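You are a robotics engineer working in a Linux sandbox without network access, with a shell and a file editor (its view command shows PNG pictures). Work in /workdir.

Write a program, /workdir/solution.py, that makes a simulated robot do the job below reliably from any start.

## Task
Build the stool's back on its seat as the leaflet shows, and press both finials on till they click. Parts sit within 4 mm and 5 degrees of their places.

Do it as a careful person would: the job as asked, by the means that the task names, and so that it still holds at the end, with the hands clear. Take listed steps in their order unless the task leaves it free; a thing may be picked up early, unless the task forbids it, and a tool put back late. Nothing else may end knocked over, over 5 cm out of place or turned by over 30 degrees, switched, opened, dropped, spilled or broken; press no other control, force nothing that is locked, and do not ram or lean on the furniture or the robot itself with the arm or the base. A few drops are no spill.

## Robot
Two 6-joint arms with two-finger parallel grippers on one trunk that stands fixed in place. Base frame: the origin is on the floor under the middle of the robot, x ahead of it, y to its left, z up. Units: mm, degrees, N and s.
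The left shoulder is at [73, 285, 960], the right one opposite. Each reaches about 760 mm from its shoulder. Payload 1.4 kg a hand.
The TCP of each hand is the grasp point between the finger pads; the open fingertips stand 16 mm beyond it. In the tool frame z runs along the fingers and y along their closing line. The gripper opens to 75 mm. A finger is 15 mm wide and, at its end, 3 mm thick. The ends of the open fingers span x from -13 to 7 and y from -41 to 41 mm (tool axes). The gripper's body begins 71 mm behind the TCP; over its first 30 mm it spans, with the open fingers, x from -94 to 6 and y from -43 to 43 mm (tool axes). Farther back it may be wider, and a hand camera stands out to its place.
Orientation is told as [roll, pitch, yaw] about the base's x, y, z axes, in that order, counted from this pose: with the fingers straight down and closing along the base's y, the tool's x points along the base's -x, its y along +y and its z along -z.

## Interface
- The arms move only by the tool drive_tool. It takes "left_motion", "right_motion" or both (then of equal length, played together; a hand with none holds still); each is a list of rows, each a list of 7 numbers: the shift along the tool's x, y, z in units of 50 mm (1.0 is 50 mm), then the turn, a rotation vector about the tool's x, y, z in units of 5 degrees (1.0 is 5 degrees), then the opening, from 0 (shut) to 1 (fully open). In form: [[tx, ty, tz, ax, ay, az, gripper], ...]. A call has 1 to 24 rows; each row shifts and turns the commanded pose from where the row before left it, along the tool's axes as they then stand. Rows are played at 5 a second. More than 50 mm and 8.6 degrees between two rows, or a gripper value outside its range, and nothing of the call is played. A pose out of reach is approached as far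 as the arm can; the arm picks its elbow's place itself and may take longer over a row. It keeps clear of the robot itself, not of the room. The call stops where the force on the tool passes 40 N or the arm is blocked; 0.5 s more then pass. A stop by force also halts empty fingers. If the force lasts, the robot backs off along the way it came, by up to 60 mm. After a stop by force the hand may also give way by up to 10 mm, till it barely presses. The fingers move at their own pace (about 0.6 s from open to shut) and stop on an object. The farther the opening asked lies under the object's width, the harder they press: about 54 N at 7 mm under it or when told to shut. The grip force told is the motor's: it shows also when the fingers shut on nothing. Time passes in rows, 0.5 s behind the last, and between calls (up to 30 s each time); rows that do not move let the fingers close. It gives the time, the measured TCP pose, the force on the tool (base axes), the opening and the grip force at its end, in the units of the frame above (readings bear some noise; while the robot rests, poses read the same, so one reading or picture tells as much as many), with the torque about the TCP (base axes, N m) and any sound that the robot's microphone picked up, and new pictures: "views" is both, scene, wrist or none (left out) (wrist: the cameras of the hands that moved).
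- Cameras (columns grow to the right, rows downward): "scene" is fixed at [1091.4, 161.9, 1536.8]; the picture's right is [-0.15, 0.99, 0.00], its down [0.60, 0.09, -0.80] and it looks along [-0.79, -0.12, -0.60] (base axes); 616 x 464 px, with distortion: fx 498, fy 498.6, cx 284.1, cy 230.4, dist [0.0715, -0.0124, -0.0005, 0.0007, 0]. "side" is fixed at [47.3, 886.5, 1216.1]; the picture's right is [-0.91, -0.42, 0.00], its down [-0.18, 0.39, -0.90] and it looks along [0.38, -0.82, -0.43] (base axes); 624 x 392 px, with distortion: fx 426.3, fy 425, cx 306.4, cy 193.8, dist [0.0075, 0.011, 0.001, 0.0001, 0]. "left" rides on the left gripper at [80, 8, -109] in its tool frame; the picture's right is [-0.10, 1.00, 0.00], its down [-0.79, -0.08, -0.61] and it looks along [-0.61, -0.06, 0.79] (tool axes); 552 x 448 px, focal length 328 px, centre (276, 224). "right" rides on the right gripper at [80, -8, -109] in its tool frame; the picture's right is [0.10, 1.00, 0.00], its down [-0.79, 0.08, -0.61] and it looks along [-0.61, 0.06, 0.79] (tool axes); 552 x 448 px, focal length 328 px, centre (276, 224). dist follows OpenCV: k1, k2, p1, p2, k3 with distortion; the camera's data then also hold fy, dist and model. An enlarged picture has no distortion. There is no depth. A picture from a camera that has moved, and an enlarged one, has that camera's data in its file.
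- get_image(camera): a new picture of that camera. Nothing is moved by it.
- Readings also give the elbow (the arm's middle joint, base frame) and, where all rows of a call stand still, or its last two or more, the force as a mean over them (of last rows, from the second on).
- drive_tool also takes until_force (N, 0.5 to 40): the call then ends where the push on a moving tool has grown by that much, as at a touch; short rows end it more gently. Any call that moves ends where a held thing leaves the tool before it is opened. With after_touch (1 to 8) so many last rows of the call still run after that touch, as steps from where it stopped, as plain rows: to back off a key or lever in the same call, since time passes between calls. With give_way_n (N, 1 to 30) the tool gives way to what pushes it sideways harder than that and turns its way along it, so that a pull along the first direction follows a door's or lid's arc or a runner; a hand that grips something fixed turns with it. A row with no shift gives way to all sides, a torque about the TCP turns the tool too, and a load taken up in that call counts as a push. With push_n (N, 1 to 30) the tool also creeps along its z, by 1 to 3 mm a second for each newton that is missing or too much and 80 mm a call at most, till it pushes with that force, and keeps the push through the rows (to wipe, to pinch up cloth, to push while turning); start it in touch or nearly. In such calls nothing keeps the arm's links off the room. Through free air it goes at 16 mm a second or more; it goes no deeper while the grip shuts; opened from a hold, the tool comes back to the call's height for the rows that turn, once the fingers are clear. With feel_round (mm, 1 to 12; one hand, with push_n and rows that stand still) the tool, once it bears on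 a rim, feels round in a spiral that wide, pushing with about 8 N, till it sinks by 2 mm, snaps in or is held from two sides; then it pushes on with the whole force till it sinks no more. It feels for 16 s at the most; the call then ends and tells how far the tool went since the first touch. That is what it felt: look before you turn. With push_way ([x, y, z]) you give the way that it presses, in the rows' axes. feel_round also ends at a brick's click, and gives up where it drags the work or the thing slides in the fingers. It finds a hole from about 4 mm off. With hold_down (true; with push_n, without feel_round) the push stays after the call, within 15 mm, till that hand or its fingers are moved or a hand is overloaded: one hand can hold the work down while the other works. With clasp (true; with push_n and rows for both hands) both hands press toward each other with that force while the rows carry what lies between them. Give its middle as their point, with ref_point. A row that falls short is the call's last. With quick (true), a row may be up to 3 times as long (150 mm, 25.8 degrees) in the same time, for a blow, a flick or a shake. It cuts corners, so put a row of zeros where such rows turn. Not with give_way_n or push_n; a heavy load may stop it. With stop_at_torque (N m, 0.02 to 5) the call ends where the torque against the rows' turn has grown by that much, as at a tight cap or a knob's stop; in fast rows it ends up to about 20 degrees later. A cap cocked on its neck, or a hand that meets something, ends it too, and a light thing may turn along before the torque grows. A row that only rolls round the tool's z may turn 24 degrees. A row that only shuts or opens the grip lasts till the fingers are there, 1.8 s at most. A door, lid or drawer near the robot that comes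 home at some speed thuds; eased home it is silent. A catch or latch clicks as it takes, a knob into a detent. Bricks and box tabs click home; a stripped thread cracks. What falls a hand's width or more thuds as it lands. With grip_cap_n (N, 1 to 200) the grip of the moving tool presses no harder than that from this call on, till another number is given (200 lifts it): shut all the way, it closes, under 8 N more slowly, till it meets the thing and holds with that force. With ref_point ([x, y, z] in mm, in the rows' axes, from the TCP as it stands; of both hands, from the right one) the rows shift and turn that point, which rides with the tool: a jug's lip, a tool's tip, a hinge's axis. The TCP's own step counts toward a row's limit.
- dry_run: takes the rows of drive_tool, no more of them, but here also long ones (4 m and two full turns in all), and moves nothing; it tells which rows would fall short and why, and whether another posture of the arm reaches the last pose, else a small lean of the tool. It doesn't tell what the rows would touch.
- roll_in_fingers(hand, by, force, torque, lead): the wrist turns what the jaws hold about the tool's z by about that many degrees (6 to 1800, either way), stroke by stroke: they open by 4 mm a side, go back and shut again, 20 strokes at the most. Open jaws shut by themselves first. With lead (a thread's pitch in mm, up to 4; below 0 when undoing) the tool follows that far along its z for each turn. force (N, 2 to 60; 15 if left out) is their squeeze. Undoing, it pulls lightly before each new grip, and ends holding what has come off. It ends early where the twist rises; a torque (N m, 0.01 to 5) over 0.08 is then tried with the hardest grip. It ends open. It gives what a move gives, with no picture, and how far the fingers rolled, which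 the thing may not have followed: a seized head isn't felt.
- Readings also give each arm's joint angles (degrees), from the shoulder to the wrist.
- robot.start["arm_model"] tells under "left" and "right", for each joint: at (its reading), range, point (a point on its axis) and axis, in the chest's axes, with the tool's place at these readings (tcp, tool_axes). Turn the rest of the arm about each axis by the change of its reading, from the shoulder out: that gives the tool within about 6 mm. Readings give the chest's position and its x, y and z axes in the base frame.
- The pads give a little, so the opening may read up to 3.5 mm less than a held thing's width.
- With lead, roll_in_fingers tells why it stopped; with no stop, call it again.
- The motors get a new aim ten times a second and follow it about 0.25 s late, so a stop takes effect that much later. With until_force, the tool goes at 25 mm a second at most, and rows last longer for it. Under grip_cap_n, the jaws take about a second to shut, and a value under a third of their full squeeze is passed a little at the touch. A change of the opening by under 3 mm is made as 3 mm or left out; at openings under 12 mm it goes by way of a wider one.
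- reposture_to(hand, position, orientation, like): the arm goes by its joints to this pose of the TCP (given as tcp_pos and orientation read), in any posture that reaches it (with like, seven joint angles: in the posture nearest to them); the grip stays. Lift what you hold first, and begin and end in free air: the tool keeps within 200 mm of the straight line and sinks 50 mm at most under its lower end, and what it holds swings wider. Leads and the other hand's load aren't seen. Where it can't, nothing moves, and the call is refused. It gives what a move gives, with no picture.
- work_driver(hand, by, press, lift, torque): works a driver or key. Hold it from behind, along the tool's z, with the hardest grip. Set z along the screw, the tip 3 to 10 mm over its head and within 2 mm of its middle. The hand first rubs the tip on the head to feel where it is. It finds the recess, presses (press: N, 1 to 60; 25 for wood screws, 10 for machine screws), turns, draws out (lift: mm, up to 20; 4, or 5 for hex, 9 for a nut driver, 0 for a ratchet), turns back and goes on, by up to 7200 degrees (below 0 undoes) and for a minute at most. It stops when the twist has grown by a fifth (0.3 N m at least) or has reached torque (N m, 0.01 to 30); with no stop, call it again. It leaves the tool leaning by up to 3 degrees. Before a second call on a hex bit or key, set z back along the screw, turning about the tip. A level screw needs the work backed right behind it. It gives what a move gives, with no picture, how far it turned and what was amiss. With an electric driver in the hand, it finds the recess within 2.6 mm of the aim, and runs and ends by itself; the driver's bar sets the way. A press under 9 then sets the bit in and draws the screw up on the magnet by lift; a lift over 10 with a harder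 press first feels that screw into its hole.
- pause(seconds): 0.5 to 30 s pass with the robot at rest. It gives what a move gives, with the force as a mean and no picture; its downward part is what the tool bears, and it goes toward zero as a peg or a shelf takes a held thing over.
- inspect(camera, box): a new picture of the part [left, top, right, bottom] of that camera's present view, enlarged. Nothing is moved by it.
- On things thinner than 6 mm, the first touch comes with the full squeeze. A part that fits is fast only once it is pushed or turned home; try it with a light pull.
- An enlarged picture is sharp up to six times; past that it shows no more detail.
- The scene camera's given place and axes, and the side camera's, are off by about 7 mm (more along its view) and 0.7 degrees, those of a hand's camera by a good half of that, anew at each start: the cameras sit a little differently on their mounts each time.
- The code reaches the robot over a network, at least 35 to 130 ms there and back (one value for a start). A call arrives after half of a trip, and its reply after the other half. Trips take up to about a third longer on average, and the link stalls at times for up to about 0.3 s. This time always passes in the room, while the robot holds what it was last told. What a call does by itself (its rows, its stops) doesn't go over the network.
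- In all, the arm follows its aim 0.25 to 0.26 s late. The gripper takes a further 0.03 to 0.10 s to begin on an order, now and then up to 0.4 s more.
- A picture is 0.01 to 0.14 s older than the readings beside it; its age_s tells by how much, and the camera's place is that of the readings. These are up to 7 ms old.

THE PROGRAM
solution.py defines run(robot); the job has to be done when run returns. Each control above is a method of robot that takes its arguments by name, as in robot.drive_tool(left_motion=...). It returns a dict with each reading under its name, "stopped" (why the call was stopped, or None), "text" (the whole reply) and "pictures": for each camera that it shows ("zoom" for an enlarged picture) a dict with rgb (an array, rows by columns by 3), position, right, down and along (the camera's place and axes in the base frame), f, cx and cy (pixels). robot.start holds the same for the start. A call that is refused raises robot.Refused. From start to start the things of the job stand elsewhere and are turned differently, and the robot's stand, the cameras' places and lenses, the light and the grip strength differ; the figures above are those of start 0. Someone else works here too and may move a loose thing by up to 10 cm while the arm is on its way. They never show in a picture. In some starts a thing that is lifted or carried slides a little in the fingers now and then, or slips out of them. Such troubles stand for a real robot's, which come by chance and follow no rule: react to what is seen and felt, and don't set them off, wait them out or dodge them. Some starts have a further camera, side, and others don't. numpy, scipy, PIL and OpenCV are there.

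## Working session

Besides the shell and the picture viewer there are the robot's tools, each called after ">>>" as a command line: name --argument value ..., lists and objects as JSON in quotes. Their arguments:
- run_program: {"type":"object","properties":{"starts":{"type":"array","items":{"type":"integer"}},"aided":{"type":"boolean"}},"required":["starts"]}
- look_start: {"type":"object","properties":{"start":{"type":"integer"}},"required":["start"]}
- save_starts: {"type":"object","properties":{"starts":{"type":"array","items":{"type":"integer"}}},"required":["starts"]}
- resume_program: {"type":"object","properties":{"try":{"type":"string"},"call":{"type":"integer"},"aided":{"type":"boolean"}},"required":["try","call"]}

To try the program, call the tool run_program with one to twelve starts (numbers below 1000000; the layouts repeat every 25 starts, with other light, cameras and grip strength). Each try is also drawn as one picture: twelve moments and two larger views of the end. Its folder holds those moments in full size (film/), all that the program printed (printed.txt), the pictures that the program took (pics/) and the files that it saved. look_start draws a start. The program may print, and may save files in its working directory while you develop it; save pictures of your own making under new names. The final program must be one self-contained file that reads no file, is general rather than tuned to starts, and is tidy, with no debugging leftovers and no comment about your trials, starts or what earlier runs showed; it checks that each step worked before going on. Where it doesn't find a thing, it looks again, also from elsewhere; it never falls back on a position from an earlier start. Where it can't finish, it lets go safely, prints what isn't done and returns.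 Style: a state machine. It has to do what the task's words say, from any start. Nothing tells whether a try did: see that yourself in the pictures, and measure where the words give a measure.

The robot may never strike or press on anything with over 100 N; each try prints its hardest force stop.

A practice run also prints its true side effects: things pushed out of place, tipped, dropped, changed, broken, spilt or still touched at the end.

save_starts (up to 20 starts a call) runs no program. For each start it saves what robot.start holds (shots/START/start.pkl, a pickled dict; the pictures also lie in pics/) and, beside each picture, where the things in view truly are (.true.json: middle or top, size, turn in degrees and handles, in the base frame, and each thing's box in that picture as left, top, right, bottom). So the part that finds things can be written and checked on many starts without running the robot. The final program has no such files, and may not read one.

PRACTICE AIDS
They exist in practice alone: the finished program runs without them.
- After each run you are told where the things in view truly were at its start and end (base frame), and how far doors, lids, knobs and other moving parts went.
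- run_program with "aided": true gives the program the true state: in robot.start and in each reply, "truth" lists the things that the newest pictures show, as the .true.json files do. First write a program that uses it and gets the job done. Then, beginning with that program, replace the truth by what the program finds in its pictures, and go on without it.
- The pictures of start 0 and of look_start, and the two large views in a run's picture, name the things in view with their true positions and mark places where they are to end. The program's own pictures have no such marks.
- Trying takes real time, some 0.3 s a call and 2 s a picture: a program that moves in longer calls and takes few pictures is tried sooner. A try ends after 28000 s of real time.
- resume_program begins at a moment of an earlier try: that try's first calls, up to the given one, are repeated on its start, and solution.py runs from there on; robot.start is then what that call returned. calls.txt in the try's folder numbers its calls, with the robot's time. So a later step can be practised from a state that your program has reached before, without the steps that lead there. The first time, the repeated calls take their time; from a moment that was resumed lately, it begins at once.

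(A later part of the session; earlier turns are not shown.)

>>> run_program --starts '[300,309,312,313,314,315,316,317,318,319,320,321]'

```text
start 300: the program ran to its end; ended at 1263 s after 553 calls; force stops 0; side effects: none; picture: runs/036_start300/film.png
truly, at the start (base frame, mm): back post middle [475.0, -340.0, 842.0], turned -90.0 degrees; spindle middle [405.0, -200.0, 827.0], turned -90.0 degrees; spindle middle [335.0, -270.0, 827.0], turned -90.0 degrees; spindle middle [405.0, -270.0, 827.0], turned -90.0 degrees; spindle middle [405.0, -340.0, 827.0], turned -90.0 degrees; spindle middle [475.0, -270.0, 827.0], turned -90.0 degrees; spindle middle [335.0, -200.0, 827.0], turned -90.0 degrees; back post middle [475.0, -200.0, 842.0], turned -90.0 degrees; back rail middle [357.0, 369.0, 756.0], turned 154.0 degrees; ball finial middle [417.0, -463.0, 754.0], turned -75.0 degrees; ball finial middle [231.0, -309.0, 754.0], turned 82.0 degrees; stool seat middle [357.0, 50.0, 754.0], turned -90.0 degrees
truly, at the end (base frame, mm): back post middle [401.0, -72.0, 845.0], turned -45.0 degrees; spindle middle [466.0, 115.0, 830.0], turned -3.0 degrees; spindle middle [438.0, -48.0, 830.0], turned -10.0 degrees; spindle middle [481.0, 29.0, 830.0], turned -115.0 degrees; spindle middle [481.0, 73.0, 830.0], turned -29.0 degrees; spindle middle [466.0, -13.0, 830.0], turned -63.0 degrees; spindle middle [437.0, 150.0, 830.0], turned -53.0 degrees; back post middle [400.0, 173.0, 845.0], turned -103.0 degrees; back rail middle [439.0, 51.0, 914.0], turned -90.0 degrees; ball finial middle [400.0, 174.0, 949.0], turned -56.0 degrees; ball finial middle [401.0, -72.0, 949.0], turned -93.0 degrees; leaflet middle [660.0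, 316.0, 873.0], turned -86.0 degrees; stool seat middle [358.0, 51.0, 754.0], turned -90.0 degrees
the pegs are not seen as they stood in the rack | the right finial does not go in | the right finial does not go in | END #553 t=1263 placed 11

start 309: the program ran to its end; ended at 967 s after 437 calls; force stops 0; side effects: none; picture: runs/036_start309/film.png
truly, at the start (base frame, mm): back post middle [525.0, -290.0, 842.0], turned -90.0 degrees; spindle middle [455.0, -150.0, 827.0], turned -90.0 degrees; spindle middle [385.0, -220.0, 827.0], turned -90.0 degrees; spindle middle [455.0, -220.0, 827.0], turned -90.0 degrees; spindle middle [455.0, -290.0, 827.0], turned -90.0 degrees; spindle middle [525.0, -220.0, 827.0], turned -90.0 degrees; spindle middle [385.0, -150.0, 827.0], turned -90.0 degrees; back post middle [525.0, -150.0, 842.0], turned -90.0 degrees; back rail middle [388.0, 466.0, 756.0], turned -97.0 degrees; ball finial middle [603.0, -206.0, 754.0], turned 69.0 degrees; ball finial middle [603.0, -381.0, 754.0], turned 15.0 degrees; stool seat middle [408.0, 100.0, 754.0], turned -90.0 degrees
truly, at the end (base frame, mm): back post middle [450.0, -22.0, 845.0], turned -61.0 degrees; spindle middle [530.0, 122.0, 830.0], turned -17.0 degrees; spindle middle [530.0, 78.0, 830.0], turned -24.0 degrees; spindle middle [515.0, 36.0, 830.0], turned -61.0 degrees; spindle middle [515.0, 164.0, 830.0], turned -9.0 degrees; spindle middle [487.0, 1.0, 830.0], turned -68.0 degrees; spindle middle [487.0, 199.0, 830.0], turned -52.0 degrees; back post middle [450.0, 223.0, 845.0], turned -95.0 degrees; back rail middle [489.0, 100.0, 914.0], turned -90.0 degrees; ball finial middle [450.0, 223.0, 949.0], turned -34.0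 degrees; ball finial middle [450.0, -22.0, 949.0], turned -92.0 degrees; stool seat middle [408.0, 100.0, 754.0], turned -90.0 degrees; leaflet middle [699.0, 505.0, 873.0], turned -103.0 degrees
END #437 t=967 placed 11

start 312: the program ran to its end; ended at 1097 s after 511 calls; force stops 0; side effects: none; picture: runs/036_start312/film.png
truly, at the start (base frame, mm): back post middle [575.0, -440.0, 842.0], turned -90.0 degrees; spindle middle [505.0, -300.0, 827.0], turned -90.0 degrees; spindle middle [435.0, -370.0, 827.0], turned -90.0 degrees; spindle middle [505.0, -370.0, 827.0], turned -90.0 degrees; spindle middle [505.0, -440.0, 827.0], turned -90.0 degrees; spindle middle [575.0, -370.0, 827.0], turned -90.0 degrees; spindle middle [435.0, -300.0, 827.0], turned -90.0 degrees; back post middle [575.0, -300.0, 842.0], turned -90.0 degrees; back rail middle [452.0, 320.0, 756.0], turned -49.0 degrees; ball finial middle [302.0, -522.0, 754.0], turned -147.0 degrees; ball finial middle [684.0, -464.0, 754.0], turned 178.0 degrees; stool seat middle [458.0, -50.0, 754.0], turned -90.0 degrees
truly, at the end (base frame, mm): back post middle [500.0, 72.0, 845.0], turned -73.0 degrees; spindle middle [580.0, -28.0, 830.0], turned -23.0 degrees; spindle middle [537.0, 49.0, 830.0], turned -31.0 degrees; spindle middle [580.0, -72.0, 830.0], turned -24.0 degrees; spindle middle [565.0, -114.0, 830.0], turned -33.0 degrees; spindle middle [537.0, -149.0, 830.0], turned -58.0 degrees; spindle middle [565.0, 14.0, 830.0], turned -5.0 degrees; back post middle [499.0, -172.0, 845.0], turned -79.0 degrees; back rail middle [539.0, -50.0, 914.0], turned -90.0 degrees; ball finial middle [500.0, -172.0, 949.0], turned -93.0 degrees; ball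 finial middle [500.0, 73.0, 949.0], turned -95.0 degrees; stool seat middle [458.0, -50.0, 754.0], turned -90.0 degrees
the pegs are not seen as they stood in the rack | the right finial does not go in | END #511 t=1097 placed 11

start 313: the program ran to its end; ended at 995 s after 465 calls; force stops 0; side effects: none; picture: runs/036_start313/film.png
truly, at the start (base frame, mm): back post middle [575.0, -290.0, 842.0], turned -90.0 degrees; spindle middle [505.0, -150.0, 827.0], turned -90.0 degrees; spindle middle [435.0, -220.0, 827.0], turned -90.0 degrees; spindle middle [505.0, -220.0, 827.0], turned -90.0 degrees; spindle middle [505.0, -290.0, 827.0], turned -90.0 degrees; spindle middle [575.0, -220.0, 827.0], turned -90.0 degrees; spindle middle [435.0, -150.0, 827.0], turned -90.0 degrees; back post middle [575.0, -150.0, 842.0], turned -90.0 degrees; back rail middle [449.0, 456.0, 756.0], turned 118.0 degrees; ball finial middle [336.0, -244.0, 754.0], turned -146.0 degrees; ball finial middle [290.0, -130.0, 754.0], turned -95.0 degrees; stool seat middle [458.0, 100.0, 754.0], turned -90.0 degrees
truly, at the end (base frame, mm): back post middle [500.0, -22.0, 845.0], turned -72.0 degrees; spindle middle [565.0, 36.0, 830.0], turned -66.0 degrees; spindle middle [580.0, 122.0, 830.0], turned -54.0 degrees; spindle middle [580.0, 78.0, 830.0], turned -47.0 degrees; spindle middle [565.0, 164.0, 830.0], turned -36.0 degrees; spindle middle [537.0, 1.0, 830.0], turned -67.0 degrees; spindle middle [537.0, 199.0, 830.0], turned -65.0 degrees; back post middle [500.0, 222.0, 845.0], turned -89.0 degrees; back rail middle [539.0, 100.0, 914.0], turned -90.0 degrees; ball finial middle [500.0, -22.0, 949.0], turned -163.0 degrees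; ball finial middle [500.0, 222.0, 949.0], turned -94.0 degrees; stool seat middle [458.0, 100.0, 754.0], turned -90.0 degrees
the rail is not seen in front of the hand | END #465 t=995 placed 11

start 314: the program ran to its end; ended at 1054 s after 467 calls; force stops 0; side effects: none; picture: runs/036_start314/film.png
truly, at the start (base frame, mm): back post middle [575.0, -340.0, 842.0], turned -90.0 degrees; spindle middle [505.0, -200.0, 827.0], turned -90.0 degrees; spindle middle [435.0, -270.0, 827.0], turned -90.0 degrees; spindle middle [505.0, -270.0, 827.0], turned -90.0 degrees; spindle middle [505.0, -340.0, 827.0], turned -90.0 degrees; spindle middle [575.0, -270.0, 827.0], turned -90.0 degrees; spindle middle [435.0, -200.0, 827.0], turned -90.0 degrees; back post middle [575.0, -200.0, 842.0], turned -90.0 degrees; back rail middle [476.0, 375.0, 756.0], turned -143.0 degrees; ball finial middle [651.0, -44.0, 754.0], turned -7.0 degrees; ball finial middle [368.0, -159.0, 754.0], turned -56.0 degrees; stool seat middle [458.0, 50.0, 754.0], turned -90.0 degrees
truly, at the end (base frame, mm): back post middle [500.0, -72.0, 845.0], turned -81.0 degrees; spindle middle [565.0, -14.0, 830.0], turned -66.0 degrees; spindle middle [580.0, 72.0, 830.0], turned -9.0 degrees; spindle middle [580.0, 28.0, 830.0], turned -37.0 degrees; spindle middle [565.0, 114.0, 830.0], turned -37.0 degrees; spindle middle [537.0, -49.0, 830.0], turned -59.0 degrees; spindle middle [537.0, 149.0, 830.0], turned -56.0 degrees; back post middle [500.0, 172.0, 845.0], turned -73.0 degrees; back rail middle [539.0, 50.0, 914.0], turned -90.0 degrees; ball finial middle [500.0, 172.0, 949.0], turned 172.0 degrees; ball finial middle [500.0, -72.0, 949.0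], turned -148.0 degrees; stool seat middle [458.0, 50.0, 754.0], turned -90.0 degrees
STOPPED 76 stopped in row 2 (right hand): the held thing left the tool; the commanded pose is now the measured | the right arm was stopped in row 2 (right hand): the held thing left the tool; the commanded pose is now the m | END #467 t=1054 placed 11

start 315: the program ran to its end; ended at 964 s after 434 calls; force stops 0; side effects: none; picture: runs/036_start315/film.png
truly, at the start (base frame, mm): back post middle [525.0, -440.0, 842.0], turned -90.0 degrees; spindle middle [455.0, -300.0, 827.0], turned -90.0 degrees; spindle middle [385.0, -370.0, 827.0], turned -90.0 degrees; spindle middle [455.0, -370.0, 827.0], turned -90.0 degrees; spindle middle [455.0, -440.0, 827.0], turned -90.0 degrees; spindle middle [525.0, -370.0, 827.0], turned -90.0 degrees; spindle middle [385.0, -300.0, 827.0], turned -90.0 degrees; back post middle [525.0, -300.0, 842.0], turned -90.0 degrees; back rail middle [418.0, 314.0, 756.0], turned -55.0 degrees; ball finial middle [623.0, -438.0, 754.0], turned -21.0 degrees; ball finial middle [299.0, -423.0, 754.0], turned 114.0 degrees; stool seat middle [408.0, -50.0, 754.0], turned -90.0 degrees
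truly, at the end (base frame, mm): back post middle [450.0, -172.0, 845.0], turned -53.0 degrees; spindle middle [515.0, -114.0, 830.0], turned -60.0 degrees; spindle middle [487.0, 49.0, 830.0], turned -65.0 degrees; spindle middle [515.0, 14.0, 830.0], turned 0.0 degrees; spindle middle [530.0, -28.0, 830.0], turned 7.0 degrees; spindle middle [487.0, -149.0, 830.0], turned -58.0 degrees; spindle middle [530.0, -72.0, 830.0], turned -12.0 degrees; back post middle [450.0, 72.0, 845.0], turned -67.0 degrees; back rail middle [489.0, -50.0, 914.0], turned -90.0 degrees; ball finial middle [450.0, 73.0, 949.0], turned -36.0 degrees; ball finial middle [450.0, -172.0, 949.0], turned -155.0 degrees; stool seat middle [408.0, -50.0, 754.0], turned -90.0 degrees
END #434 t=964 placed 11

start 316: the program ran to its end; ended at 1206 s after 535 calls; force stops 0; side effects: none; picture: runs/036_start316/film.png
truly, at the start (base frame, mm): back post middle [525.0, -390.0, 842.0], turned -90.0 degrees; spindle middle [455.0, -250.0, 827.0], turned -90.0 degrees; spindle middle [385.0, -320.0, 827.0], turned -90.0 degrees; spindle middle [455.0, -320.0, 827.0], turned -90.0 degrees; spindle middle [455.0, -390.0, 827.0], turned -90.0 degrees; spindle middle [525.0, -320.0, 827.0], turned -90.0 degrees; spindle middle [385.0, -250.0, 827.0], turned -90.0 degrees; back post middle [525.0, -250.0, 842.0], turned -90.0 degrees; back rail middle [374.0, 322.0, 756.0], turned -143.0 degrees; ball finial middle [299.0, -260.0, 754.0], turned -123.0 degrees; ball finial middle [662.0, -382.0, 754.0], turned -111.0 degrees; stool seat middle [408.0, 0.0, 754.0], turned -90.0 degrees
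truly, at the end (base frame, mm): back post middle [449.0, -122.0, 845.0], turned -80.0 degrees; spindle middle [530.0, 22.0, 830.0], turned -23.0 degrees; spindle middle [530.0, -22.0, 830.0], turned -3.0 degrees; spindle middle [515.0, -64.0, 830.0], turned -54.0 degrees; spindle middle [487.0, 99.0, 830.0], turned -52.0 degrees; spindle middle [487.0, -99.0, 830.0], turned -58.0 degrees; spindle middle [515.0, 64.0, 830.0], turned 21.0 degrees; back post middle [450.0, 122.0, 845.0], turned -69.0 degrees; back rail middle [489.0, 0.0, 914.0], turned -90.0 degrees; ball finial middle [450.0, 122.0, 949.0], turned -65.0 degrees; ball finial middle [449.0, -122.0, 949.0], turned -156.0 degrees; leaflet middle [684.0, 405.0, 873.0], turned -91.0 degrees
the rail is not seen in front of the hand | the right finial does not go in | END #535 t=1206 placed 11

start 317: the program ran to its end; ended at 1145 s after 510 calls; force stops 0; side effects: none; picture: runs/036_start317/film.png
truly, at the start (base frame, mm): back post middle [525.0, -240.0, 842.0], turned -90.0 degrees; spindle middle [455.0, -100.0, 827.0], turned -90.0 degrees; spindle middle [385.0, -170.0, 827.0], turned -90.0 degrees; spindle middle [455.0, -170.0, 827.0], turned -90.0 degrees; spindle middle [455.0, -240.0, 827.0], turned -90.0 degrees; spindle middle [525.0, -170.0, 827.0], turned -90.0 degrees; spindle middle [385.0, -100.0, 827.0], turned -90.0 degrees; back post middle [525.0, -100.0, 842.0], turned -90.0 degrees; back rail middle [427.0, 506.0, 756.0], turned -138.0 degrees; ball finial middle [269.0, -166.0, 754.0], turned 6.0 degrees; ball finial middle [313.0, -287.0, 754.0], turned -172.0 degrees; stool seat middle [408.0, 150.0, 754.0], turned -90.0 degrees
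truly, at the end (base frame, mm): back post middle [450.0, 28.0, 845.0], turned -63.0 degrees; spindle middle [515.0, 86.0, 830.0], turned -77.0 degrees; spindle middle [530.0, 172.0, 830.0], turned -7.0 degrees; spindle middle [530.0, 128.0, 830.0], turned -41.0 degrees; spindle middle [515.0, 214.0, 830.0], turned -58.0 degrees; spindle middle [487.0, 51.0, 830.0], turned -60.0 degrees; spindle middle [487.0, 249.0, 830.0], turned -42.0 degrees; back post middle [450.0, 272.0, 845.0], turned -95.0 degrees; back rail middle [489.0, 150.0, 914.0], turned -90.0 degrees; ball finial middle [450.0, 272.0, 949.0], turned 110.0 degrees; ball finial middle [450.0, 28.0, 949.0], turned -102.0 degrees; stool seat middle [408.0, 150.0, 754.0], turned -90.0 degrees; leaflet middle [703.0, 428.0, 873.0], turned -86.0 degrees
END #510 t=1145 placed 11

start 318: the program ran to its end; ended at 942 s after 433 calls; force stops 0; side effects: none; picture: runs/036_start318/film.png
truly, at the start (base frame, mm): back post middle [575.0, -340.0, 842.0], turned -90.0 degrees; spindle middle [505.0, -200.0, 827.0], turned -90.0 degrees; spindle middle [435.0, -270.0, 827.0], turned -90.0 degrees; spindle middle [505.0, -270.0, 827.0], turned -90.0 degrees; spindle middle [505.0, -340.0, 827.0], turned -90.0 degrees; spindle middle [575.0, -270.0, 827.0], turned -90.0 degrees; spindle middle [435.0, -200.0, 827.0], turned -90.0 degrees; back post middle [575.0, -200.0, 842.0], turned -90.0 degrees; back rail middle [495.0, 427.0, 756.0], turned -90.0 degrees; ball finial middle [327.0, -235.0, 754.0], turned -127.0 degrees; ball finial middle [722.0, -132.0, 754.0], turned 46.0 degrees; stool seat middle [458.0, 50.0, 754.0], turned -90.0 degrees
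truly, at the end (base frame, mm): back post middle [500.0, -72.0, 845.0], turned -80.0 degrees; spindle middle [565.0, -14.0, 830.0], turned -62.0 degrees; spindle middle [580.0, 72.0, 830.0], turned -24.0 degrees; spindle middle [580.0, 28.0, 830.0], turned -44.0 degrees; spindle middle [565.0, 114.0, 830.0], turned -37.0 degrees; spindle middle [537.0, -49.0, 830.0], turned -66.0 degrees; spindle middle [537.0, 149.0, 830.0], turned -56.0 degrees; back post middle [500.0, 173.0, 845.0], turned -88.0 degrees; back rail middle [539.0, 50.0, 914.0], turned -90.0 degrees; ball finial middle [500.0, 173.0, 949.0], turned -90.0 degrees; ball finial middle [500.0, -72.0, 949.0], turned 109.0 degrees; stool seat middle [457.0, 50.0, 754.0], turned -90.0 degrees
the rail is not seen in front of the hand | END #433 t=942 placed 11

start 319: the program ran to its end; ended at 1034 s after 466 calls; force stops 0; side effects: none; picture: runs/036_start319/film.png
truly, at the start (base frame, mm): back post middle [575.0, -340.0, 842.0], turned -90.0 degrees; spindle middle [505.0, -200.0, 827.0], turned -90.0 degrees; spindle middle [435.0, -270.0, 827.0], turned -90.0 degrees; spindle middle [505.0, -270.0, 827.0], turned -90.0 degrees; spindle middle [505.0, -340.0, 827.0], turned -90.0 degrees; spindle middle [575.0, -270.0, 827.0], turned -90.0 degrees; spindle middle [435.0, -200.0, 827.0], turned -90.0 degrees; back post middle [575.0, -200.0, 842.0], turned -90.0 degrees; back rail middle [458.0, 362.0, 756.0], turned -30.0 degrees; ball finial middle [732.0, -225.0, 754.0], turned 31.0 degrees; ball finial middle [297.0, -344.0, 754.0], turned 55.0 degrees; stool seat middle [458.0, 50.0, 754.0], turned -90.0 degrees
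truly, at the end (base frame, mm): back post middle [500.0, 172.0, 845.0], turned -75.0 degrees; spindle middle [565.0, -14.0, 830.0], turned -67.0 degrees; spindle middle [580.0, 72.0, 830.0], turned -9.0 degrees; spindle middle [580.0, 28.0, 830.0], turned -38.0 degrees; spindle middle [565.0, 114.0, 830.0], turned -37.0 degrees; spindle middle [537.0, -49.0, 830.0], turned -60.0 degrees; spindle middle [537.0, 149.0, 830.0], turned -56.0 degrees; back post middle [500.0, -72.0, 845.0], turned -69.0 degrees; back rail middle [539.0, 50.0, 914.0], turned -90.0 degrees; ball finial middle [500.0, -72.0, 949.0], turned 120.0 degrees; ball finial middle [500.0, 172.0, 949.0], turned 160.0 degrees; stool seat middle [457.0, 50.0, 754.0], turned -90.0 degrees
the right finial does not go in | END #466 t=1034 placed 11

start 320: the program ran to its end; ended at 1235 s after 522 calls; force stops 1, the hardest at 40 N; side effects: none; picture: runs/036_start320/film.png
truly, at the start (base frame, mm): back post middle [575.0, -290.0, 842.0], turned -90.0 degrees; spindle middle [505.0, -150.0, 827.0], turned -90.0 degrees; spindle middle [435.0, -220.0, 827.0], turned -90.0 degrees; spindle middle [505.0, -220.0, 827.0], turned -90.0 degrees; spindle middle [505.0, -290.0, 827.0], turned -90.0 degrees; spindle middle [575.0, -220.0, 827.0], turned -90.0 degrees; spindle middle [435.0, -150.0, 827.0], turned -90.0 degrees; back post middle [575.0, -150.0, 842.0], turned -90.0 degrees; back rail middle [436.0, 493.0, 756.0], turned 69.0 degrees; ball finial middle [736.0, -256.0, 754.0], turned 121.0 degrees; ball finial middle [366.0, -336.0, 754.0], turned -136.0 degrees; stool seat middle [458.0, 100.0, 754.0], turned -90.0 degrees
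truly, at the end (base frame, mm): back post middle [500.0, -22.0, 845.0], turned -75.0 degrees; spindle middle [565.0, 36.0, 830.0], turned -65.0 degrees; spindle middle [565.0, 164.0, 830.0], turned -29.0 degrees; spindle middle [580.0, 78.0, 830.0], turned -46.0 degrees; spindle middle [580.0, 122.0, 830.0], turned -58.0 degrees; spindle middle [537.0, 1.0, 830.0], turned -68.0 degrees; spindle middle [537.0, 199.0, 830.0], turned -44.0 degrees; back post middle [500.0, 222.0, 845.0], turned -93.0 degrees; back rail middle [539.0, 100.0, 914.0], turned -90.0 degrees; ball finial middle [500.0, -22.0, 949.0], turned -89.0 degrees; ball finial middle [500.0, 222.0, 949.0], turned -96.0 degrees; stool seat middle [458.0, 100.0, 754.0], turned -90.0 degrees
STOPPED 323 stopped in row 4 (right hand): the force on the tool passed its limit at 40 N (the readings are fr | the right arm was stopped in row 4 (right hand): the force on the tool passed its limit at 40 N (the readings  | the right arm cannot reach the place | no way was found to move a finial | no way was found to move a finial | no way was found to move a finial | no way was found to move a finial | the hand does not get to the finial | END #522 t=1234 placed 11

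start 321: the program ran to its end; ended at 1064 s after 491 calls; force stops 0; side effects: none; picture: runs/036_start321/film.png
truly, at the start (base frame, mm): back post middle [525.0, -390.0, 842.0], turned -90.0 degrees; spindle middle [455.0, -250.0, 827.0], turned -90.0 degrees; spindle middle [385.0, -320.0, 827.0], turned -90.0 degrees; spindle middle [455.0, -320.0, 827.0], turned -90.0 degrees; spindle middle [455.0, -390.0, 827.0], turned -90.0 degrees; spindle middle [525.0, -320.0, 827.0], turned -90.0 degrees; spindle middle [385.0, -250.0, 827.0], turned -90.0 degrees; back post middle [525.0, -250.0, 842.0], turned -90.0 degrees; back rail middle [426.0, 331.0, 756.0], turned -61.0 degrees; ball finial middle [339.0, -284.0, 754.0], turned 133.0 degrees; ball finial middle [248.0, -264.0, 754.0], turned -105.0 degrees; stool seat middle [408.0, 0.0, 754.0], turned -90.0 degrees
truly, at the end (base frame, mm): back post middle [450.0, -123.0, 845.0], turned -80.0 degrees; spindle middle [488.0, -99.0, 830.0], turned -65.0 degrees; spindle middle [515.0, 64.0, 830.0], turned -33.0 degrees; spindle middle [530.0, 22.0, 830.0], turned -16.0 degrees; spindle middle [487.0, 99.0, 830.0], turned -46.0 degrees; spindle middle [530.0, -22.0, 830.0], turned -36.0 degrees; spindle middle [516.0, -64.0, 830.0], turned -88.0 degrees; back post middle [450.0, 122.0, 845.0], turned -56.0 degrees; back rail middle [489.0, 0.0, 914.0], turned -90.0 degrees; ball finial middle [450.0, 122.0, 949.0], turned -82.0 degrees; ball finial middle [450.0, -122.0, 949.0], turned -137.0 degrees
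the right finial does not go in | the left finial does not go in | END #491 t=1064 placed 11
```

```bash
cd /workdir; for s in 300 312; do echo == $s; grep -n -B4 -A3 "pegs are not seen" runs/036_start$s/trace.txt | cut -c1-230; done; echo == 320; awk '/STOPPED 323/{f=NR} END{print f}' runs/036_start320/trace.txt; grep -n "" runs/036_start320/trace.txt | awk -F: '$1>=1' | grep -n "finial\|STOPPED\|reach" | cut -c1-220 | head -70
```

```text
== 300
89-   release: off [ 0.4 -0.5 -0.5] lean 0.2@114 yaw 74.8 F [-1.9 -1.7  4.2] w 16.2
90-   fit spindle #164 rl [132.8  23.4 -19.9] moved [2.1 1.1 0.1] lean 0.4@167 yaw 75.0 q 0.91
91-TAKE #164 t=353 right spindle no. 4 at [ -20.6 -322.    60.6] cost 6 tilt 54 head 52 -> spindle 3
92-   fit group #167 r [12.9  3.6 -5.7] moved [ 1.5  2.  -2.1] lean 0.6@111 yaw -2.0 q 0.76
93:the pegs are not seen as they stood in the rack
94-RECOVER #167 t=362 
95-TAKE #168 t=364 right spindle no. 7 at [  49.2 -321.6   60.6] cost 7 tilt 54 head 67 -> spindle 3
96-   fit group #171 r [-3.3 -2.1 -8.6] moved [-2.7 -0.9 -3.8] lean 0.8@100 yaw 0.1 q 0.82
== 312
158- SHORT 233 right row 1 (row 1: the arm can't take that pose from this posture; short by 0.0 mm and 3.0 degrees)
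159-   fit spindle #237 rl [  88.6 -100.7  -20.2] moved [ 2.1 -1.1 -0.2] lean 0.2@21 yaw 22.5 q 0.96
160-TAKE #237 t=467 right post no. 2 at [ 116.2 -252.    76.2] cost 9 tilt 61 head -22 -> left post
161-   fit group #240 r [18.1  1.9 -0.2] moved [ 4.4 -2.4  1.4] lean 0.3@89 yaw -2.4 q 0.77
162:the pegs are not seen as they stood in the rack
163-RECOVER #240 t=473 
164-TAKE #241 t=475 right post no. 1 at [ 118.6 -391.4   76.2] cost 10 tilt 61 head 15 -> left post
165-   fit group #244 r [ 0.2 -6.7 -8.6] moved [ 4.4 -3.5 -1.7] lean 1.2@95 yaw 0.8 q 0.75
== 320
223
219:219:   fit finial #316 r [ 269.4 -348.6  -17.2] moved [-0.7 -0.2  0. ] lean 79.0@-58 yaw -58.5 q 0.94
220:220:   fit finial #316 r [ 266.6 -351.6  -17.2] moved [-0.8 -0.4  0. ] lean 79.0@-57 yaw -57.5 q 0.92
221:221:TAKE #316 t=673 right finial no. 10 at [ 280.7 -367.   -13. ] cost 115 tilt 55 head 27 -> (array([-55., -35.,  15.]), 79)
222:222:   fit finial #319 r [ 271.7 -348.1  -19.3] moved [ 2.2  0.5 -2.1] lean 79.0@-58 yaw -58.5 q 0.92
223:223:STOPPED 323 stopped in row 4 (right hand): the force on the tool passed its limit at 40 N (the readings are from after the stop); the commanded pose is now the measured one
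227:227:   fit finial #332 r [ 274.1 -345.7  -17.2] moved [-0.8 -0.4  0. ] lean 79.0@-48 yaw -48.7 q 0.91
228:228:   fit finial #332 r [ 268.  -348.6  -17.2] moved [-1.2 -0.1  0. ] lean 79.0@-47 yaw -47.4 q 0.93
229:229:TAKE #332 t=715 right finial no. 10 at [ 282.6 -364.5  -13. ] cost 129 tilt 55 head 27 -> (array([-55., -35.,  15.]), 79)
230:230:   fit finial #335 r [ 270.1 -347.5  -19.1] moved [ 2.   1.  -1.9] lean 79.0@-47 yaw -47.4 q 0.92
231:231:the right arm cannot reach the place
234:234:   fit finial #345 r [ 276.6 -345.   -17.2] moved [0.3 0.8 0. ] lean 79.0@-56 yaw -56.1 q 0.94
235:235:   fit finial #345 r [ 271.4 -345.   -17.2] moved [-1.  0.  0.] lean 79.0@-56 yaw -56.8 q 0.93
236:236:no way was found to move a finial
239:239:   fit finial #352 r [-102.8 -455.   -17.2] moved [0.1 0.1 0. ] lean 79.0@46 yaw 46.4 q 0.93
240:240:   fit finial #352 r [-103.8 -455.   -17.2] moved [0.1 0.1 0. ] lean 79.0@46 yaw 46.4 q 0.94
241:241:TAKE #352 t=776 right finial no. 11 at [ -88.9 -439.3  -13. ] cost 25 tilt -19 head 46 -> (array([ -92., -100.,   22.]), 0)
242:242:   fit finial #355 r [-104.6 -454.3  -16.7] moved [-0.8  0.7  0.5] lean 79.0@46 yaw 46.4 q 0.92
249:249:   fit finial #378 l [ -88.7 -102.9    0. ] moved [-1.1 -0.9  0. ] lean 0.0@0 yaw 0.2 q 0.88
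250:250:   fit finial #378 l [ -90.1 -105.6    0. ] moved [0.1 0.1 0. ] lean 0.0@0 yaw 1.0 q 0.84
251:251:TAKE #378 t=851 left finial no. 11 at [ -88.7 -102.9   22. ] cost 6 tilt 20 head -44 -> left finial
252:252:   fit finial #381 l [ -88.9 -105.5    1.5] moved [-0.2 -2.6  1.5] lean 0.0@0 yaw 0.2 q 0.88
261:261:   fit finial #395 lr [ 47.5 118.7 195.1] moved [-0.4 -2.7  1.2] lean 2.7@-7 yaw -7.5 q 0.81
262:262:   fit finial #395 lr [ 47.5 118.7 195.2] moved [-0.4 -2.8  1.3] lean 2.8@-7 yaw -7.5 q 0.82
268:268:   fit finial #400 lr [ 50.9 124.9 175.7] moved [ 0.6  1.4 -1.2] lean 0.5@-3 yaw -7.3 q 0.82
274:274:   fit finial #404 lr [ 49.4 122.4 181.1] moved [-0.2 -0.2 -0.2] lean 1.7@162 yaw -7.3 q 0.87
284:284:   fit finial #416 r [ 274.  -342.3  -17.2] moved [-0.3  0.2  0. ] lean 79.0@-56 yaw -56.6 q 0.94
285:285:   fit finial #416 r [ 273.9 -348.   -17.2] moved [-0.1 -0.3  0. ] lean 79.0@-57 yaw -57.3 q 0.94
286:286:no way was found to move a finial
289:289:   fit finial #423 r [ 272.1 -344.4  -17.2] moved [-1.2  0.   0. ] lean 79.0@-55 yaw -55.1 q 0.94
290:290:   fit finial #423 r [ 268.5 -346.6  -17.2] moved [-0.1 -0.2  0. ] lean 79.0@-57 yaw -57.6 q 0.93
291:291:no way was found to move a finial
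294:294:   fit finial #430 r [ 276.4 -344.9  -17.2] moved [-0.8  0.1  0. ] lean 79.0@-57 yaw -57.4 q 0.94
295:295:   fit finial #430 r [ 270.7 -345.6  -17.2] moved [-0.4 -0.2  0. ] lean 79.0@-56 yaw -56.8 q 0.93
296:296:no way was found to move a finial
299:299:   fit finial #437 r [ 277.3 -345.3  -17.2] moved [0.1 0.8 0. ] lean 79.0@-56 yaw -56.0 q 0.93
300:300:   fit finial #437 r [ 272.7 -344.3  -17.2] moved [-0.5 -0.1  0. ] lean 79.0@-58 yaw -58.3 q 0.93
301:301:TAKE #437 t=1009 right finial no. 10 at [ 284.  -362.7  -13. ] cost 139 tilt 55 head 28 -> (array([-55., -35.,  15.]), 79)
302:302:   fit finial #440 r [ 274.8 -343.9  -19.5] moved [ 2.1  0.4 -2.3] lean 79.0@-58 yaw -58.3 q 0.92
304:304:the hand does not get to the finial
307:307:   fit finial #455 r [ 247.  -373.2  -28. ] moved [-3.   0.1  0. ] lean 0.0@0 yaw 0.3 q 0.22
308:308:   fit finial #455 r [ 252.3 -368.9  -28. ] moved [-2.4 -0.8  0. ] lean 0.0@0 yaw -0.2 q 0.09
310:310:   fit finial #461 r [ 248.4 -362.2  -17.2] moved [-0.8  0.   0. ] lean 79.0@-129 yaw -129.7 q 0.92
311:311:   fit finial #461 r [ 244.8 -364.1  -17.2] moved [ 0.2 -0.4  0. ] lean 79.0@-128 yaw -128.8 q 0.85
312:312:TAKE #461 t=1078 right finial no. 10 at [ 234.6 -378.8  -13. ] cost 32 tilt 48 head 38 -> (array([ -92., -100.,   22.]), 0)
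313:313:   fit finial #464 r [ 245.7 -362.6  -19.5] moved [-2.7 -0.4 -2.3] lean 79.0@-129 yaw -129.7 q 0.94
320:320:   fit finial #486 l [ -86.4 -107.2   -0. ] moved [ 0.1 -0.7  0. ] lean 0.0@0 yaw 2.0 q 0.89
321:321:   fit finial #486 l [ -89.2 -108.7   -0. ] moved [0.3 1.1 0. ] lean 0.0@0 yaw -0.0 q 0.83
322:322:TAKE #486 t=1144 right finial no. 10 at [ -86.4 -107.2   22. ] cost 8 tilt 30 head 39 -> right finial
323:323:   fit finial #491 r [ -87.6 -103.2    1.6] moved [-1.2  4.   1.6] lean 0.0@0 yaw 2.0 q 0.88
332:332:   fit finial #503 rl [  52.7 -119.1  198.3] moved [ 1.   4.3 -2.1] lean 1.1@80 yaw 29.8 q 0.91
333:333:   fit finial #503 rl [  52.8 -119.2  198.3] moved [ 1.   4.4 -2.1] lean 1.5@92 yaw 29.8 q 0.91
339:339:   fit finial #508 rl [  50.  -124.8  182.3] moved [ 1.1 -1.4 -0.3] lean 0.1@-76 yaw 30.1 q 0.87
345:345:   fit finial #512 rl [  47.5 -123.7  179. ] moved [-0.1 -0.6 -0.3] lean 0.8@11 yaw 30.0 q 0.89
```

```bash
cd /workdir; cat tmp/q.py; python tmp/q.py 036_start320 316 324 2>&1 | cut -c1-220; sed -n 221,233p runs/036_start320/trace.txt | cut -c1-250; sed -n 301,312p runs/036_start320/trace.txt | cut -c1-250; grep -n "rack" runs/036_start320/trace.txt | head -5; grep -h "TAKE.*finial.* at \[ *2[5-9]" runs/03[34]*/trace.txt runs/029*/trace.txt | cut -c1-200
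```

```text
import sys,glob,pickle,time; sys.path.insert(0,'/workdir/tools')
from rp import *
D='/workdir/runs/'+sys.argv[1]; n0=int(sys.argv[2]); n1=int(sys.argv[3])
g=build(D+'/solution.py'); globals().update({k:v for k,v in g.items() if k not in('run','print')})
S=pickle.load(open(D+'/states.pkl','rb')); L=pickle.load(open(D+'/log.pkl','rb'))
class R: start={}; real=False
job=load(S[n0,'take'],R); arm=job.move.arm; s=arm.name
print('aim',arm.aim,'joints',arm.joints,'err',arm.error[ZERO],arm.error[SAG],'foot',arm.foot,'goal',arm.solve(job.move.hand),arm.solve(job.move.hand@frame([0,0,-50])))
P=chain(arm.side,arm.aim)[0]
for n in range(n0+1,n1+1):
    e=L[n]; r=e['reply']
    rows=e['kw'].get(s+'_motion',[])
    for i,w in enumerate(rows):
        P=P@frame(np.array(w[:3])*50,np.array(w[3:6])*5); J=unchain(arm.side,P)
        if len(sys.argv)>4 and n==int(sys.argv[4]) or i==len(rows)-1:
            B=moved_balls(frame(SHOULDERS[s])@P,hand_balls(56)); d=box_distance(B[:,:3],[box(*PLINTH)])-B[:,3]
            print('    ',place(P)+SHOULDERS[s],J,'gap %.0f'%job.space.clearance(arm,J,56,ignore=[job.piece.name]),'as read %.0f ball %d'%(d.min(),d.argmin()))
    if s+'_force' in r:
        J=arm.joints_at(read_pose(r,s)); Bt=arm.balls(J,56); d=box_distance(Bt[:,:3],[box(*(arm.foot-SHOULDERS[s]+PLINTH))])-Bt[:,3]
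        print(n,e['name'],len(rows),r[s+'_tcp_pos'],J,r[s+'_force'],r[s+'_width'],'true gap to plinth %.0f ball %d'%(d.min(),d.argmin()),(r.get('stopped') or '')[:70])
aim [  1.3  43.3  91.6  -2.   79.  -51.6] joints [  1.6  45.4  90.3  -0.8  79.5 -51.1] err [-0.6  1.3 -1.  -2.8  1.  -1.2] [-0.2 -0.3  0.3] foot [-412.8 -397.5  197.7] goal [ -2.3  83.3  32.8  15.2  63.5 -16.6] [ -4.5  6
     [ 694.8 -283.5  776.6] [ -4.6  67.   60.7   5.   61.4 -17.8] gap 22 as read 44 ball 46
317 drive_tool 8 [699.1, -282.6, 786.6] [ -4.3  66.   60.9   4.6  62.  -18.5] [-8.7, 0.9, 2.4] 56.0 true gap to plinth 35 ball 50 
318 pause 0 [699.0, -282.2, 786.7] [ -4.4  66.   60.9   4.5  61.8 -18.4] [-7.6, 0.6, 1.5] 56.0 true gap to plinth 35 ball 50 
     [ 723.6 -266.   747.5] [ -2.5  80.3  39.7  12.7  63.6 -16.3] gap -5 as read 44 ball 46
320 drive_tool 9 [734.1, -269.3, 769.2] [ -2.9  79.6  37.7  12.8  62.7 -17. ] [-3.0, -0.2, 2.0] 56.0 true gap to plinth 35 ball 50 
     [ 732.5 -261.5  740.4] [ -2.   86.5  28.5  17.5  64.1 -16. ] gap -16 as read 44 ball 46
321 drive_tool 14 [741.5, -264.8, 757.1] [ -2.4  87.7  23.5  19.5  63.1 -16.8] [1.7, -1.0, 0.5] 56.0 true gap to plinth 35 ball 50 
     [ 731.1 -260.8  740.5] [ -1.9  85.3  31.   16.2  64.3 -15.9] gap -16 as read 44 ball 46
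322 drive_tool 14 [738.3, -262.5, 756.3] [ -2.2  84.6  30.1  15.9  63.6 -16.3] [-6.0, 0.5, 1.6] 56.0 true gap to plinth 35 ball 50 
     [ 730.2 -261.1  738.5] [ -1.9  85.7  30.5  16.7  64.2 -16. ] gap -22 as read 44 ball 46
323 drive_tool 14 [737.7, -265.2, 762.7] [ -2.4  81.8  34.9  13.2  63.4 -17. ] [-5.1, 0.4, 0.8] 56.0 true gap to plinth 35 ball 50 stopped in row 4 (right hand): the force on the tool passed its limit 
324 pause 0 [737.8, -265.2, 762.8] [ -2.4  81.8  34.7  13.2  63.4 -17. ] [-6.1, 0.9, 0.2] 56.0 true gap to plinth 35 ball 50 
TAKE #316 t=673 right finial no. 10 at [ 280.7 -367.   -13. ] cost 115 tilt 55 head 27 -> (array([-55., -35.,  15.]), 79)
   fit finial #319 r [ 271.7 -348.1  -19.3] moved [ 2.2  0.5 -2.1] lean 79.0@-58 yaw -58.5 q 0.92
STOPPED 323 stopped in row 4 (right hand): the force on the tool passed its limit at 40 N (the readings are from after the stop); the commanded pose is now the measured one
the right arm was stopped in row 4 (right hand): the force on the tool passed its limit at 40 N (the readings are from after the stop); the commanded pose is now the measured one
RECOVER #323 t=701 
LOOK #326 t=707 
   fit finial #332 r [ 274.1 -345.7  -17.2] moved [-0.8 -0.4  0. ] lean 79.0@-48 yaw -48.7 q 0.91
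   fit finial #332 r [ 268.  -348.6  -17.2] moved [-1.2 -0.1  0. ] lean 79.0@-47 yaw -47.4 q 0.93
TAKE #332 t=715 right finial no. 10 at [ 282.6 -364.5  -13. ] cost 129 tilt 55 head 27 -> (array([-55., -35.,  15.]), 79)
   fit finial #335 r [ 270.1 -347.5  -19.1] moved [ 2.   1.  -1.9] lean 79.0@-47 yaw -47.4 q 0.92
the right arm cannot reach the place
RECOVER #336 t=733 
LOOK #339 t=739 
TAKE #437 t=1009 right finial no. 10 at [ 284.  -362.7  -13. ] cost 139 tilt 55 head 28 -> (array([-55., -35.,  15.]), 79)
   fit finial #440 r [ 274.8 -343.9  -19.5] moved [ 2.1  0.4 -2.3] lean 79.0@-58 yaw -58.3 q 0.92
   approach right 5 miss [-3.5  0.3 -9.7] bias [ 0.1 -2.3  3.8 -2.3 -0.  -0.3]
the hand does not get to the finial
RECOVER #446 t=1042 
LOOK #449 t=1048 
   fit finial #455 r [ 247.  -373.2  -28. ] moved [-3.   0.1  0. ] lean 0.0@0 yaw 0.3 q 0.22
   fit finial #455 r [ 252.3 -368.9  -28. ] moved [-2.4 -0.8  0. ] lean 0.0@0 yaw -0.2 q 0.09
LOOK #455 t=1059 
   fit finial #461 r [ 248.4 -362.2  -17.2] moved [-0.8  0.   0. ] lean 79.0@-129 yaw -129.7 q 0.92
   fit finial #461 r [ 244.8 -364.1  -17.2] moved [ 0.2 -0.4  0. ] lean 79.0@-128 yaw -128.8 q 0.85
TAKE #461 t=1078 right finial no. 10 at [ 234.6 -378.8  -13. ] cost 32 tilt 48 head 38 -> (array([ -92., -100.,   22.]), 0)
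6:  boxes [('rack', -46.0, -419.0, 145.0, -228.0)]
TAKE #381 t=820 right finial no. 11 at [ 255.4 -387.   -13. ] cost 47 tilt 48 head 46 -> (array([-55.,  35.,  15.]), 79)
TAKE #372 t=832 right finial no. 11 at [ 267.7 -190.2  -13. ] cost 36 tilt 49 head 49 -> (array([ -92., -100.,   22.]), 0)
TAKE #388 t=876 right finial no. 11 at [ 269.4 -189.3  -13. ] cost 47 tilt 49 head 50 -> (array([ -92., -100.,   22.]), 0)
TAKE #363 t=777 right finial no. 11 at [ 278.  -280.8  -13. ] cost 35 tilt 45 head 37 -> (array([ -92., -100.,   22.]), 0)
TAKE #332 t=696 right finial no. 10 at [ 280.9 -368.2  -13. ] cost 118 tilt 55 head 27 -> (array([-55., -35.,  15.]), 79)
TAKE #320 t=684 right finial no. 10 at [ 250.9 -211.4  -13. ] cost 50 tilt 49 head -12 -> (array([-55.,  35.,  15.]), 79)
TAKE #321 t=687 right finial no. 10 at [ 284.2 -365.3  -13. ] cost 111 tilt 54 head -31 -> (array([-55.,  35.,  15.]), 79)
TAKE #339 t=746 right finial no. 10 at [ 253.8 -431.1  -13. ] cost 53 tilt 48 head 15 -> (array([-55.,  35.,  15.]), 79)
TAKE #323 t=698 right finial no. 10 at [ 284.2 -365.1  -13. ] cost 68 tilt 55 head 27 -> (array([-55., -35.,  15.]), 79)
TAKE #385 t=863 right finial no. 11 at [ 253.1 -209.   -13. ] cost 54 tilt 49 head -11 -> (array([-70.,  35.,  15.]), 79)
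```

```bash
cd /workdir; cat tools/res.py; cat src/dbg.py | sed -n 1,134p
```

```text
"""res.py RUN call [state] [extra.py]: builds solution.py to resume RUN at that call"""
import sys,pickle,glob,os
D,n=sys.argv[1],int(sys.argv[2]); S=pickle.load(open(glob.glob(f'/workdir/runs/{D}*')[0]+'/states.pkl','rb'))
keys=[k for k in S if k[0]==n and (len(sys.argv)<4 or k[1]==sys.argv[3])]; print(keys); k=keys[0]
open('/workdir/dev/resume.py','w').write(f"RESUME=({k[1]!r},{S[k]!r}); OFFSET={n}\n")
os.system('sh /workdir/tools/b.sh dev/resume.py '+' '.join(sys.argv[4:]))


# ===== development only
import pickle, traceback, time, io, base64, zlib, sys
np.set_printoptions(precision=1, suppress=True, linewidth=200)
_print=print; TRACE=[]; NOTES=[]
def print(*a,file=None,**k):
    if JOB[0] is not None and not JOB[0].bench.robot.real: return _print(*a,**k)
    t=' '.join(str(x) for x in a); TRACE.append(t)
    if not t.startswith(' ') and t.split()[0] not in 'SEARCH FIND_SEAT LEARN SURVEY LOOK TAKE LINE_UP LOWER CHECK SET_DOWN PRESS FINISH RECOVER left right'.split() or 'thud' in t or 'pop' in t: NOTES.append(t[:110])
class Logged:
    def __init__(s, robot):
        s.r = robot; s.start = robot.start; s.Refused = robot.Refused; s.log = []; s.clock = 0
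        s.log.append(dict(name='start', kw={}, reply=s.strip(robot.start)))
    def strip(s, r):
        e = {k: v for k, v in r.items() if k != 'pictures'}
        e['pictures'] = {c: {k: v for k, v in p.items() if k != 'rgb'} for c, p in r.get('pictures', {}).items()}
        return e
    def __getattr__(s, name):
        if name.startswith('__'): raise AttributeError(name)
        def call(**kw):
            try: r = getattr(s.r, name)(**kw)
            except s.Refused as e:
                s.log.append(dict(name=name, kw=kw, refused=str(e))); print('REFUSED', name, e); raise
            s.log.append(dict(name=name, kw=kw, reply=s.strip(r)))
            if r.get('stopped'): print('STOPPED', s.n, r['stopped'])
            for k in r:
                if 'out of reach' in k: print(' '*('by 0.0 mm' in str(r[k]))+'SHORT', s.n, k[:5], r[k])
            for l in r.get('text','').split('\n'):
                if 'leant' in l: print('LEANT', s.n, l)
            for k in r:
                if 'sound' in k or 'hear' in k: print('  SOUND', s.n, k, r[k])
            if 'clock' in r: s.clock = r['clock']
            return r
        return call
    @property
    def n(s): return len(s.log) - 1 + OFFSET
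    @property
    def real(s): return type(s.r).__name__ != 'Replay'
    def save(s):
        if s.real: pickle.dump(s.log, open('log.pkl', 'wb')); open('trace.txt','w').write('\n'.join(TRACE)+'\n')
OFFSET = 0; RESUME = None; KEEP = False; FITS = []; STOP_AT = None; JOB = [None]
def show(a):
    print(a.name,len(a.sightings),'zero',a.error[ZERO],'foot',a.foot,'lens',a.error[9:15],'sag',a.error[SAG],'white',a.white*100, *['%d:%.1f'%(len(s.holes),np.sqrt(((s.seen.ravel()-s.linear(a)[0])**2).mean())*FOCAL) for s in a.sightings[:12]])
def ori(p): return 'lean %.1f@%d yaw %.1f'%(lean(p),bearing(p[:3,2]),bearing(p[:3,0]))
_fit=fit
def fit(part,views,pose,spread,about=None,rounds=20):
    r=_fit(part,views,pose,spread,about,rounds)
    if rounds>=20:
        print('   fit',part.name,'#%d'%views[0].arm.robot.n,''.join(v.arm.name[0] for v in views),place(r[0]),'moved',at(r[0],part.middle)-at(pose,part.middle),ori(r[0]),'q %.2f'%r[1])
    if KEEP and (rounds>=20 or KEEP>1): FITS.append((part,views,pose,r,views[0].arm.robot.n,[v.camera for v in views],[v.shows(apply(r[0],part.outline(place(inverse(r[0])@v.camera))[0])) for v in views]))
    return r
_approach=Arm.approach
def approach(s,pose,back,tolerance,points=((0,0,0),),slack=0.):
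    n=s.robot.n; _approach(s,pose,back,tolerance,points,slack); P=np.array(points,float)
    print('   approach',s.name,s.robot.n-n,'miss',*(apply(s.pose_at(s.joints),P)-apply(pose,P)),'bias',s.bias)
Arm.approach=approach
_lean_on=Arm.lean_on
def lean_on(s,rest,force):
    _lean_on(s,rest,force); print('   lean',force,'tcp',place(s.pose_at(s.joints))-place(s.pose_at(rest)),'turn',turn_of(s.pose_at(s.joints)@inverse(s.pose_at(rest))),'F',s.force,'w',s.width)
Arm.lean_on=lean_on
_sink=Arm.sink
def sink(s,pose,force,**o):
    _sink(s,pose,force,**o); print('   sink: tcp off',place(s.pose_at(s.joints))-place(pose),'turn',turn_of(s.pose_at(s.joints)@inverse(pose)),'F',s.force,'w',s.width)
Arm.sink=sink
_let_go=Job.let_go
def let_go(s):
    a=s.move.arm; print('   release: off',at(s.held_pose,s.piece.part.middle)-at(s.target,s.piece.part.middle),ori(s.held_pose),'F',a.force,'w',a.width); _let_go(s)
Job.let_go=let_go
_grip=Arm.grip
def grip(s,opening,force=200):
    _grip(s,opening,force)
    if not opening: print('   grip',force,'w',s.width,'F',s.force)
Arm.grip=grip
Arm.force=property(lambda s:np.array(s.reply.get(s.name+'_mean force',s.reply[s.name+'_force'])))
Arm.weight=0; Arm.ahead=np.zeros((0,6)); Arm.shunned=[]; Arm.touching=False; Piece.guessed=False; Arm.heard=''; Arm.learnt=True; Move.failures=0; Move.ties={}
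def named(): return {**{p.name:p for p in (SPINDLE,POST,RAIL,FINIAL)},**{'g '+g.name:g for g in GOALS}}
def dump(job):
    ids={id(v):k for k,v in named().items()}; ids[id(job.bench.robot)]='robot'
    anchor=job.anchor; job.anchor=anchor.__name__
    class P(pickle.Pickler):
        def persistent_id(s,o):
            if isinstance(o,type) and globals().get(o.__name__) is o and o.__module__==Job.__module__: return 'class '+o.__name__
            return ids.get(id(o))
    f=io.BytesIO(); keep=[(a,a.reply) for a in job.bench.arms]
    for a,_ in keep: a.reply={k:v for k,v in a.reply.items() if k!='pictures'}
    P(f,2).dump((job,CHANCE.bit_generator.state))
    for a,r in keep: a.reply=r
    job.anchor=anchor
    return base64.b85encode(zlib.compress(f.getvalue()))
def load(text,robot):
    class U(pickle.Unpickler):
        def persistent_load(s,k): return robot if k=='robot' else globals()[k[6:]] if k.startswith('class ') else named()[k]
    job,CHANCE.bit_generator.state=U(io.BytesIO(zlib.decompress(base64.b85decode(text)))).load()
    job.anchor=getattr(job,job.__dict__.get('anchor','choose')); job.__dict__.setdefault('searches',Counter())
    for a in job.bench.arms: a.reply=robot.start
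    for k,v in Job(robot).__dict__.items() if 'left' in robot.start.get('pictures',{}) and 'right' in robot.start['pictures'] else getattr(Job,'DEFAULTS',{}).items(): job.__dict__.setdefault(k,v)
    return job
def true_things(robot):
    for e in robot.log[::-1]:
        if 'truth' in e.get('reply',{}): return e['reply']['truth']
    return []
def traced(name):
    f=getattr(Job,name)
    def state(s):
        rb=s.bench.robot; m=s.move; extra=''
        if name=='take':
            G=inverse(m.piece.pose)@m.hand
            extra='%s %s at %s cost %.0f tilt %d head %d -> %s'%(m.arm.name,m.piece.name,at(m.piece.pose,m.piece.part.middle),m.cost,(180-lean(m.hand))*(1 if m.hand[2,0]<0 else -1),bearing(m.hand[:3,1])-90,m.goal.name if m.stop is None else (at(m.stop,m.piece.part.middle),round(lean(m.stop))))
        if name!='choose': print('%s #%d t=%.0f'%(name.upper(),rb.n,rb.clock),extra)
        if rb.real and name not in('find_seat','learn','survey'):
            STATES[rb.n,name]=dump(s); pickle.dump(STATES,open('states.pkl','wb')); rb.save()
        if STOP_AT and STOP_AT(s,name): return None
        r=f(s)
        if name=='learn': [show(a) for a in s.bench.arms]
        if name=='survey':
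            print('  boxes',[(k,*b[0][:2].round().tolist(),*b[1][:2].round().tolist()) for k,b in s.space.boxes.items() if 'rack' in k])
            print('  ',*['%s %s'%(p.part.name[:3],at(p.pose,p.part.middle)[:2])+(' %d'%bearing(p.pose[:3,2 if p.part.turned else 0]) if p.part in(RAIL,FINIAL) else '') for p in s.loose],'early',[p.name for p in s.early])
        return r
    state.__name__=name; setattr(Job,name,state)
STATES={}
for _n in 'find_seat learn survey choose look search take set_down line_up lower press check recover give_up finish'.split():
    if hasattr(Job,_n): traced(_n)
def run(robot):
    robot=Logged(robot)
    try:
        job=JOB[0]=load(RESUME[1],robot) if RESUME else Job(robot)
        job.run(getattr(job,RESUME[0] if RESUME else 'find_seat'))
        print('END #%d t=%.0f placed %d'%(robot.n,robot.clock,len(job.placed)))
    except Exception: traceback.print_exc(file=sys.stdout)
    finally: robot.save(); _print(' | '.join(NOTES)[-900:])
_tie=tie_to_hole
def tie_to_hole(view,hole):
    c=view.correction; px=view.pixels(HOLES[[hole]])[0]; _tie(view,hole); print('   tie',view.arm.name[0],'px',px.round(),'by',place(view.correction)-place(c),'total',place(view.correction))
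```

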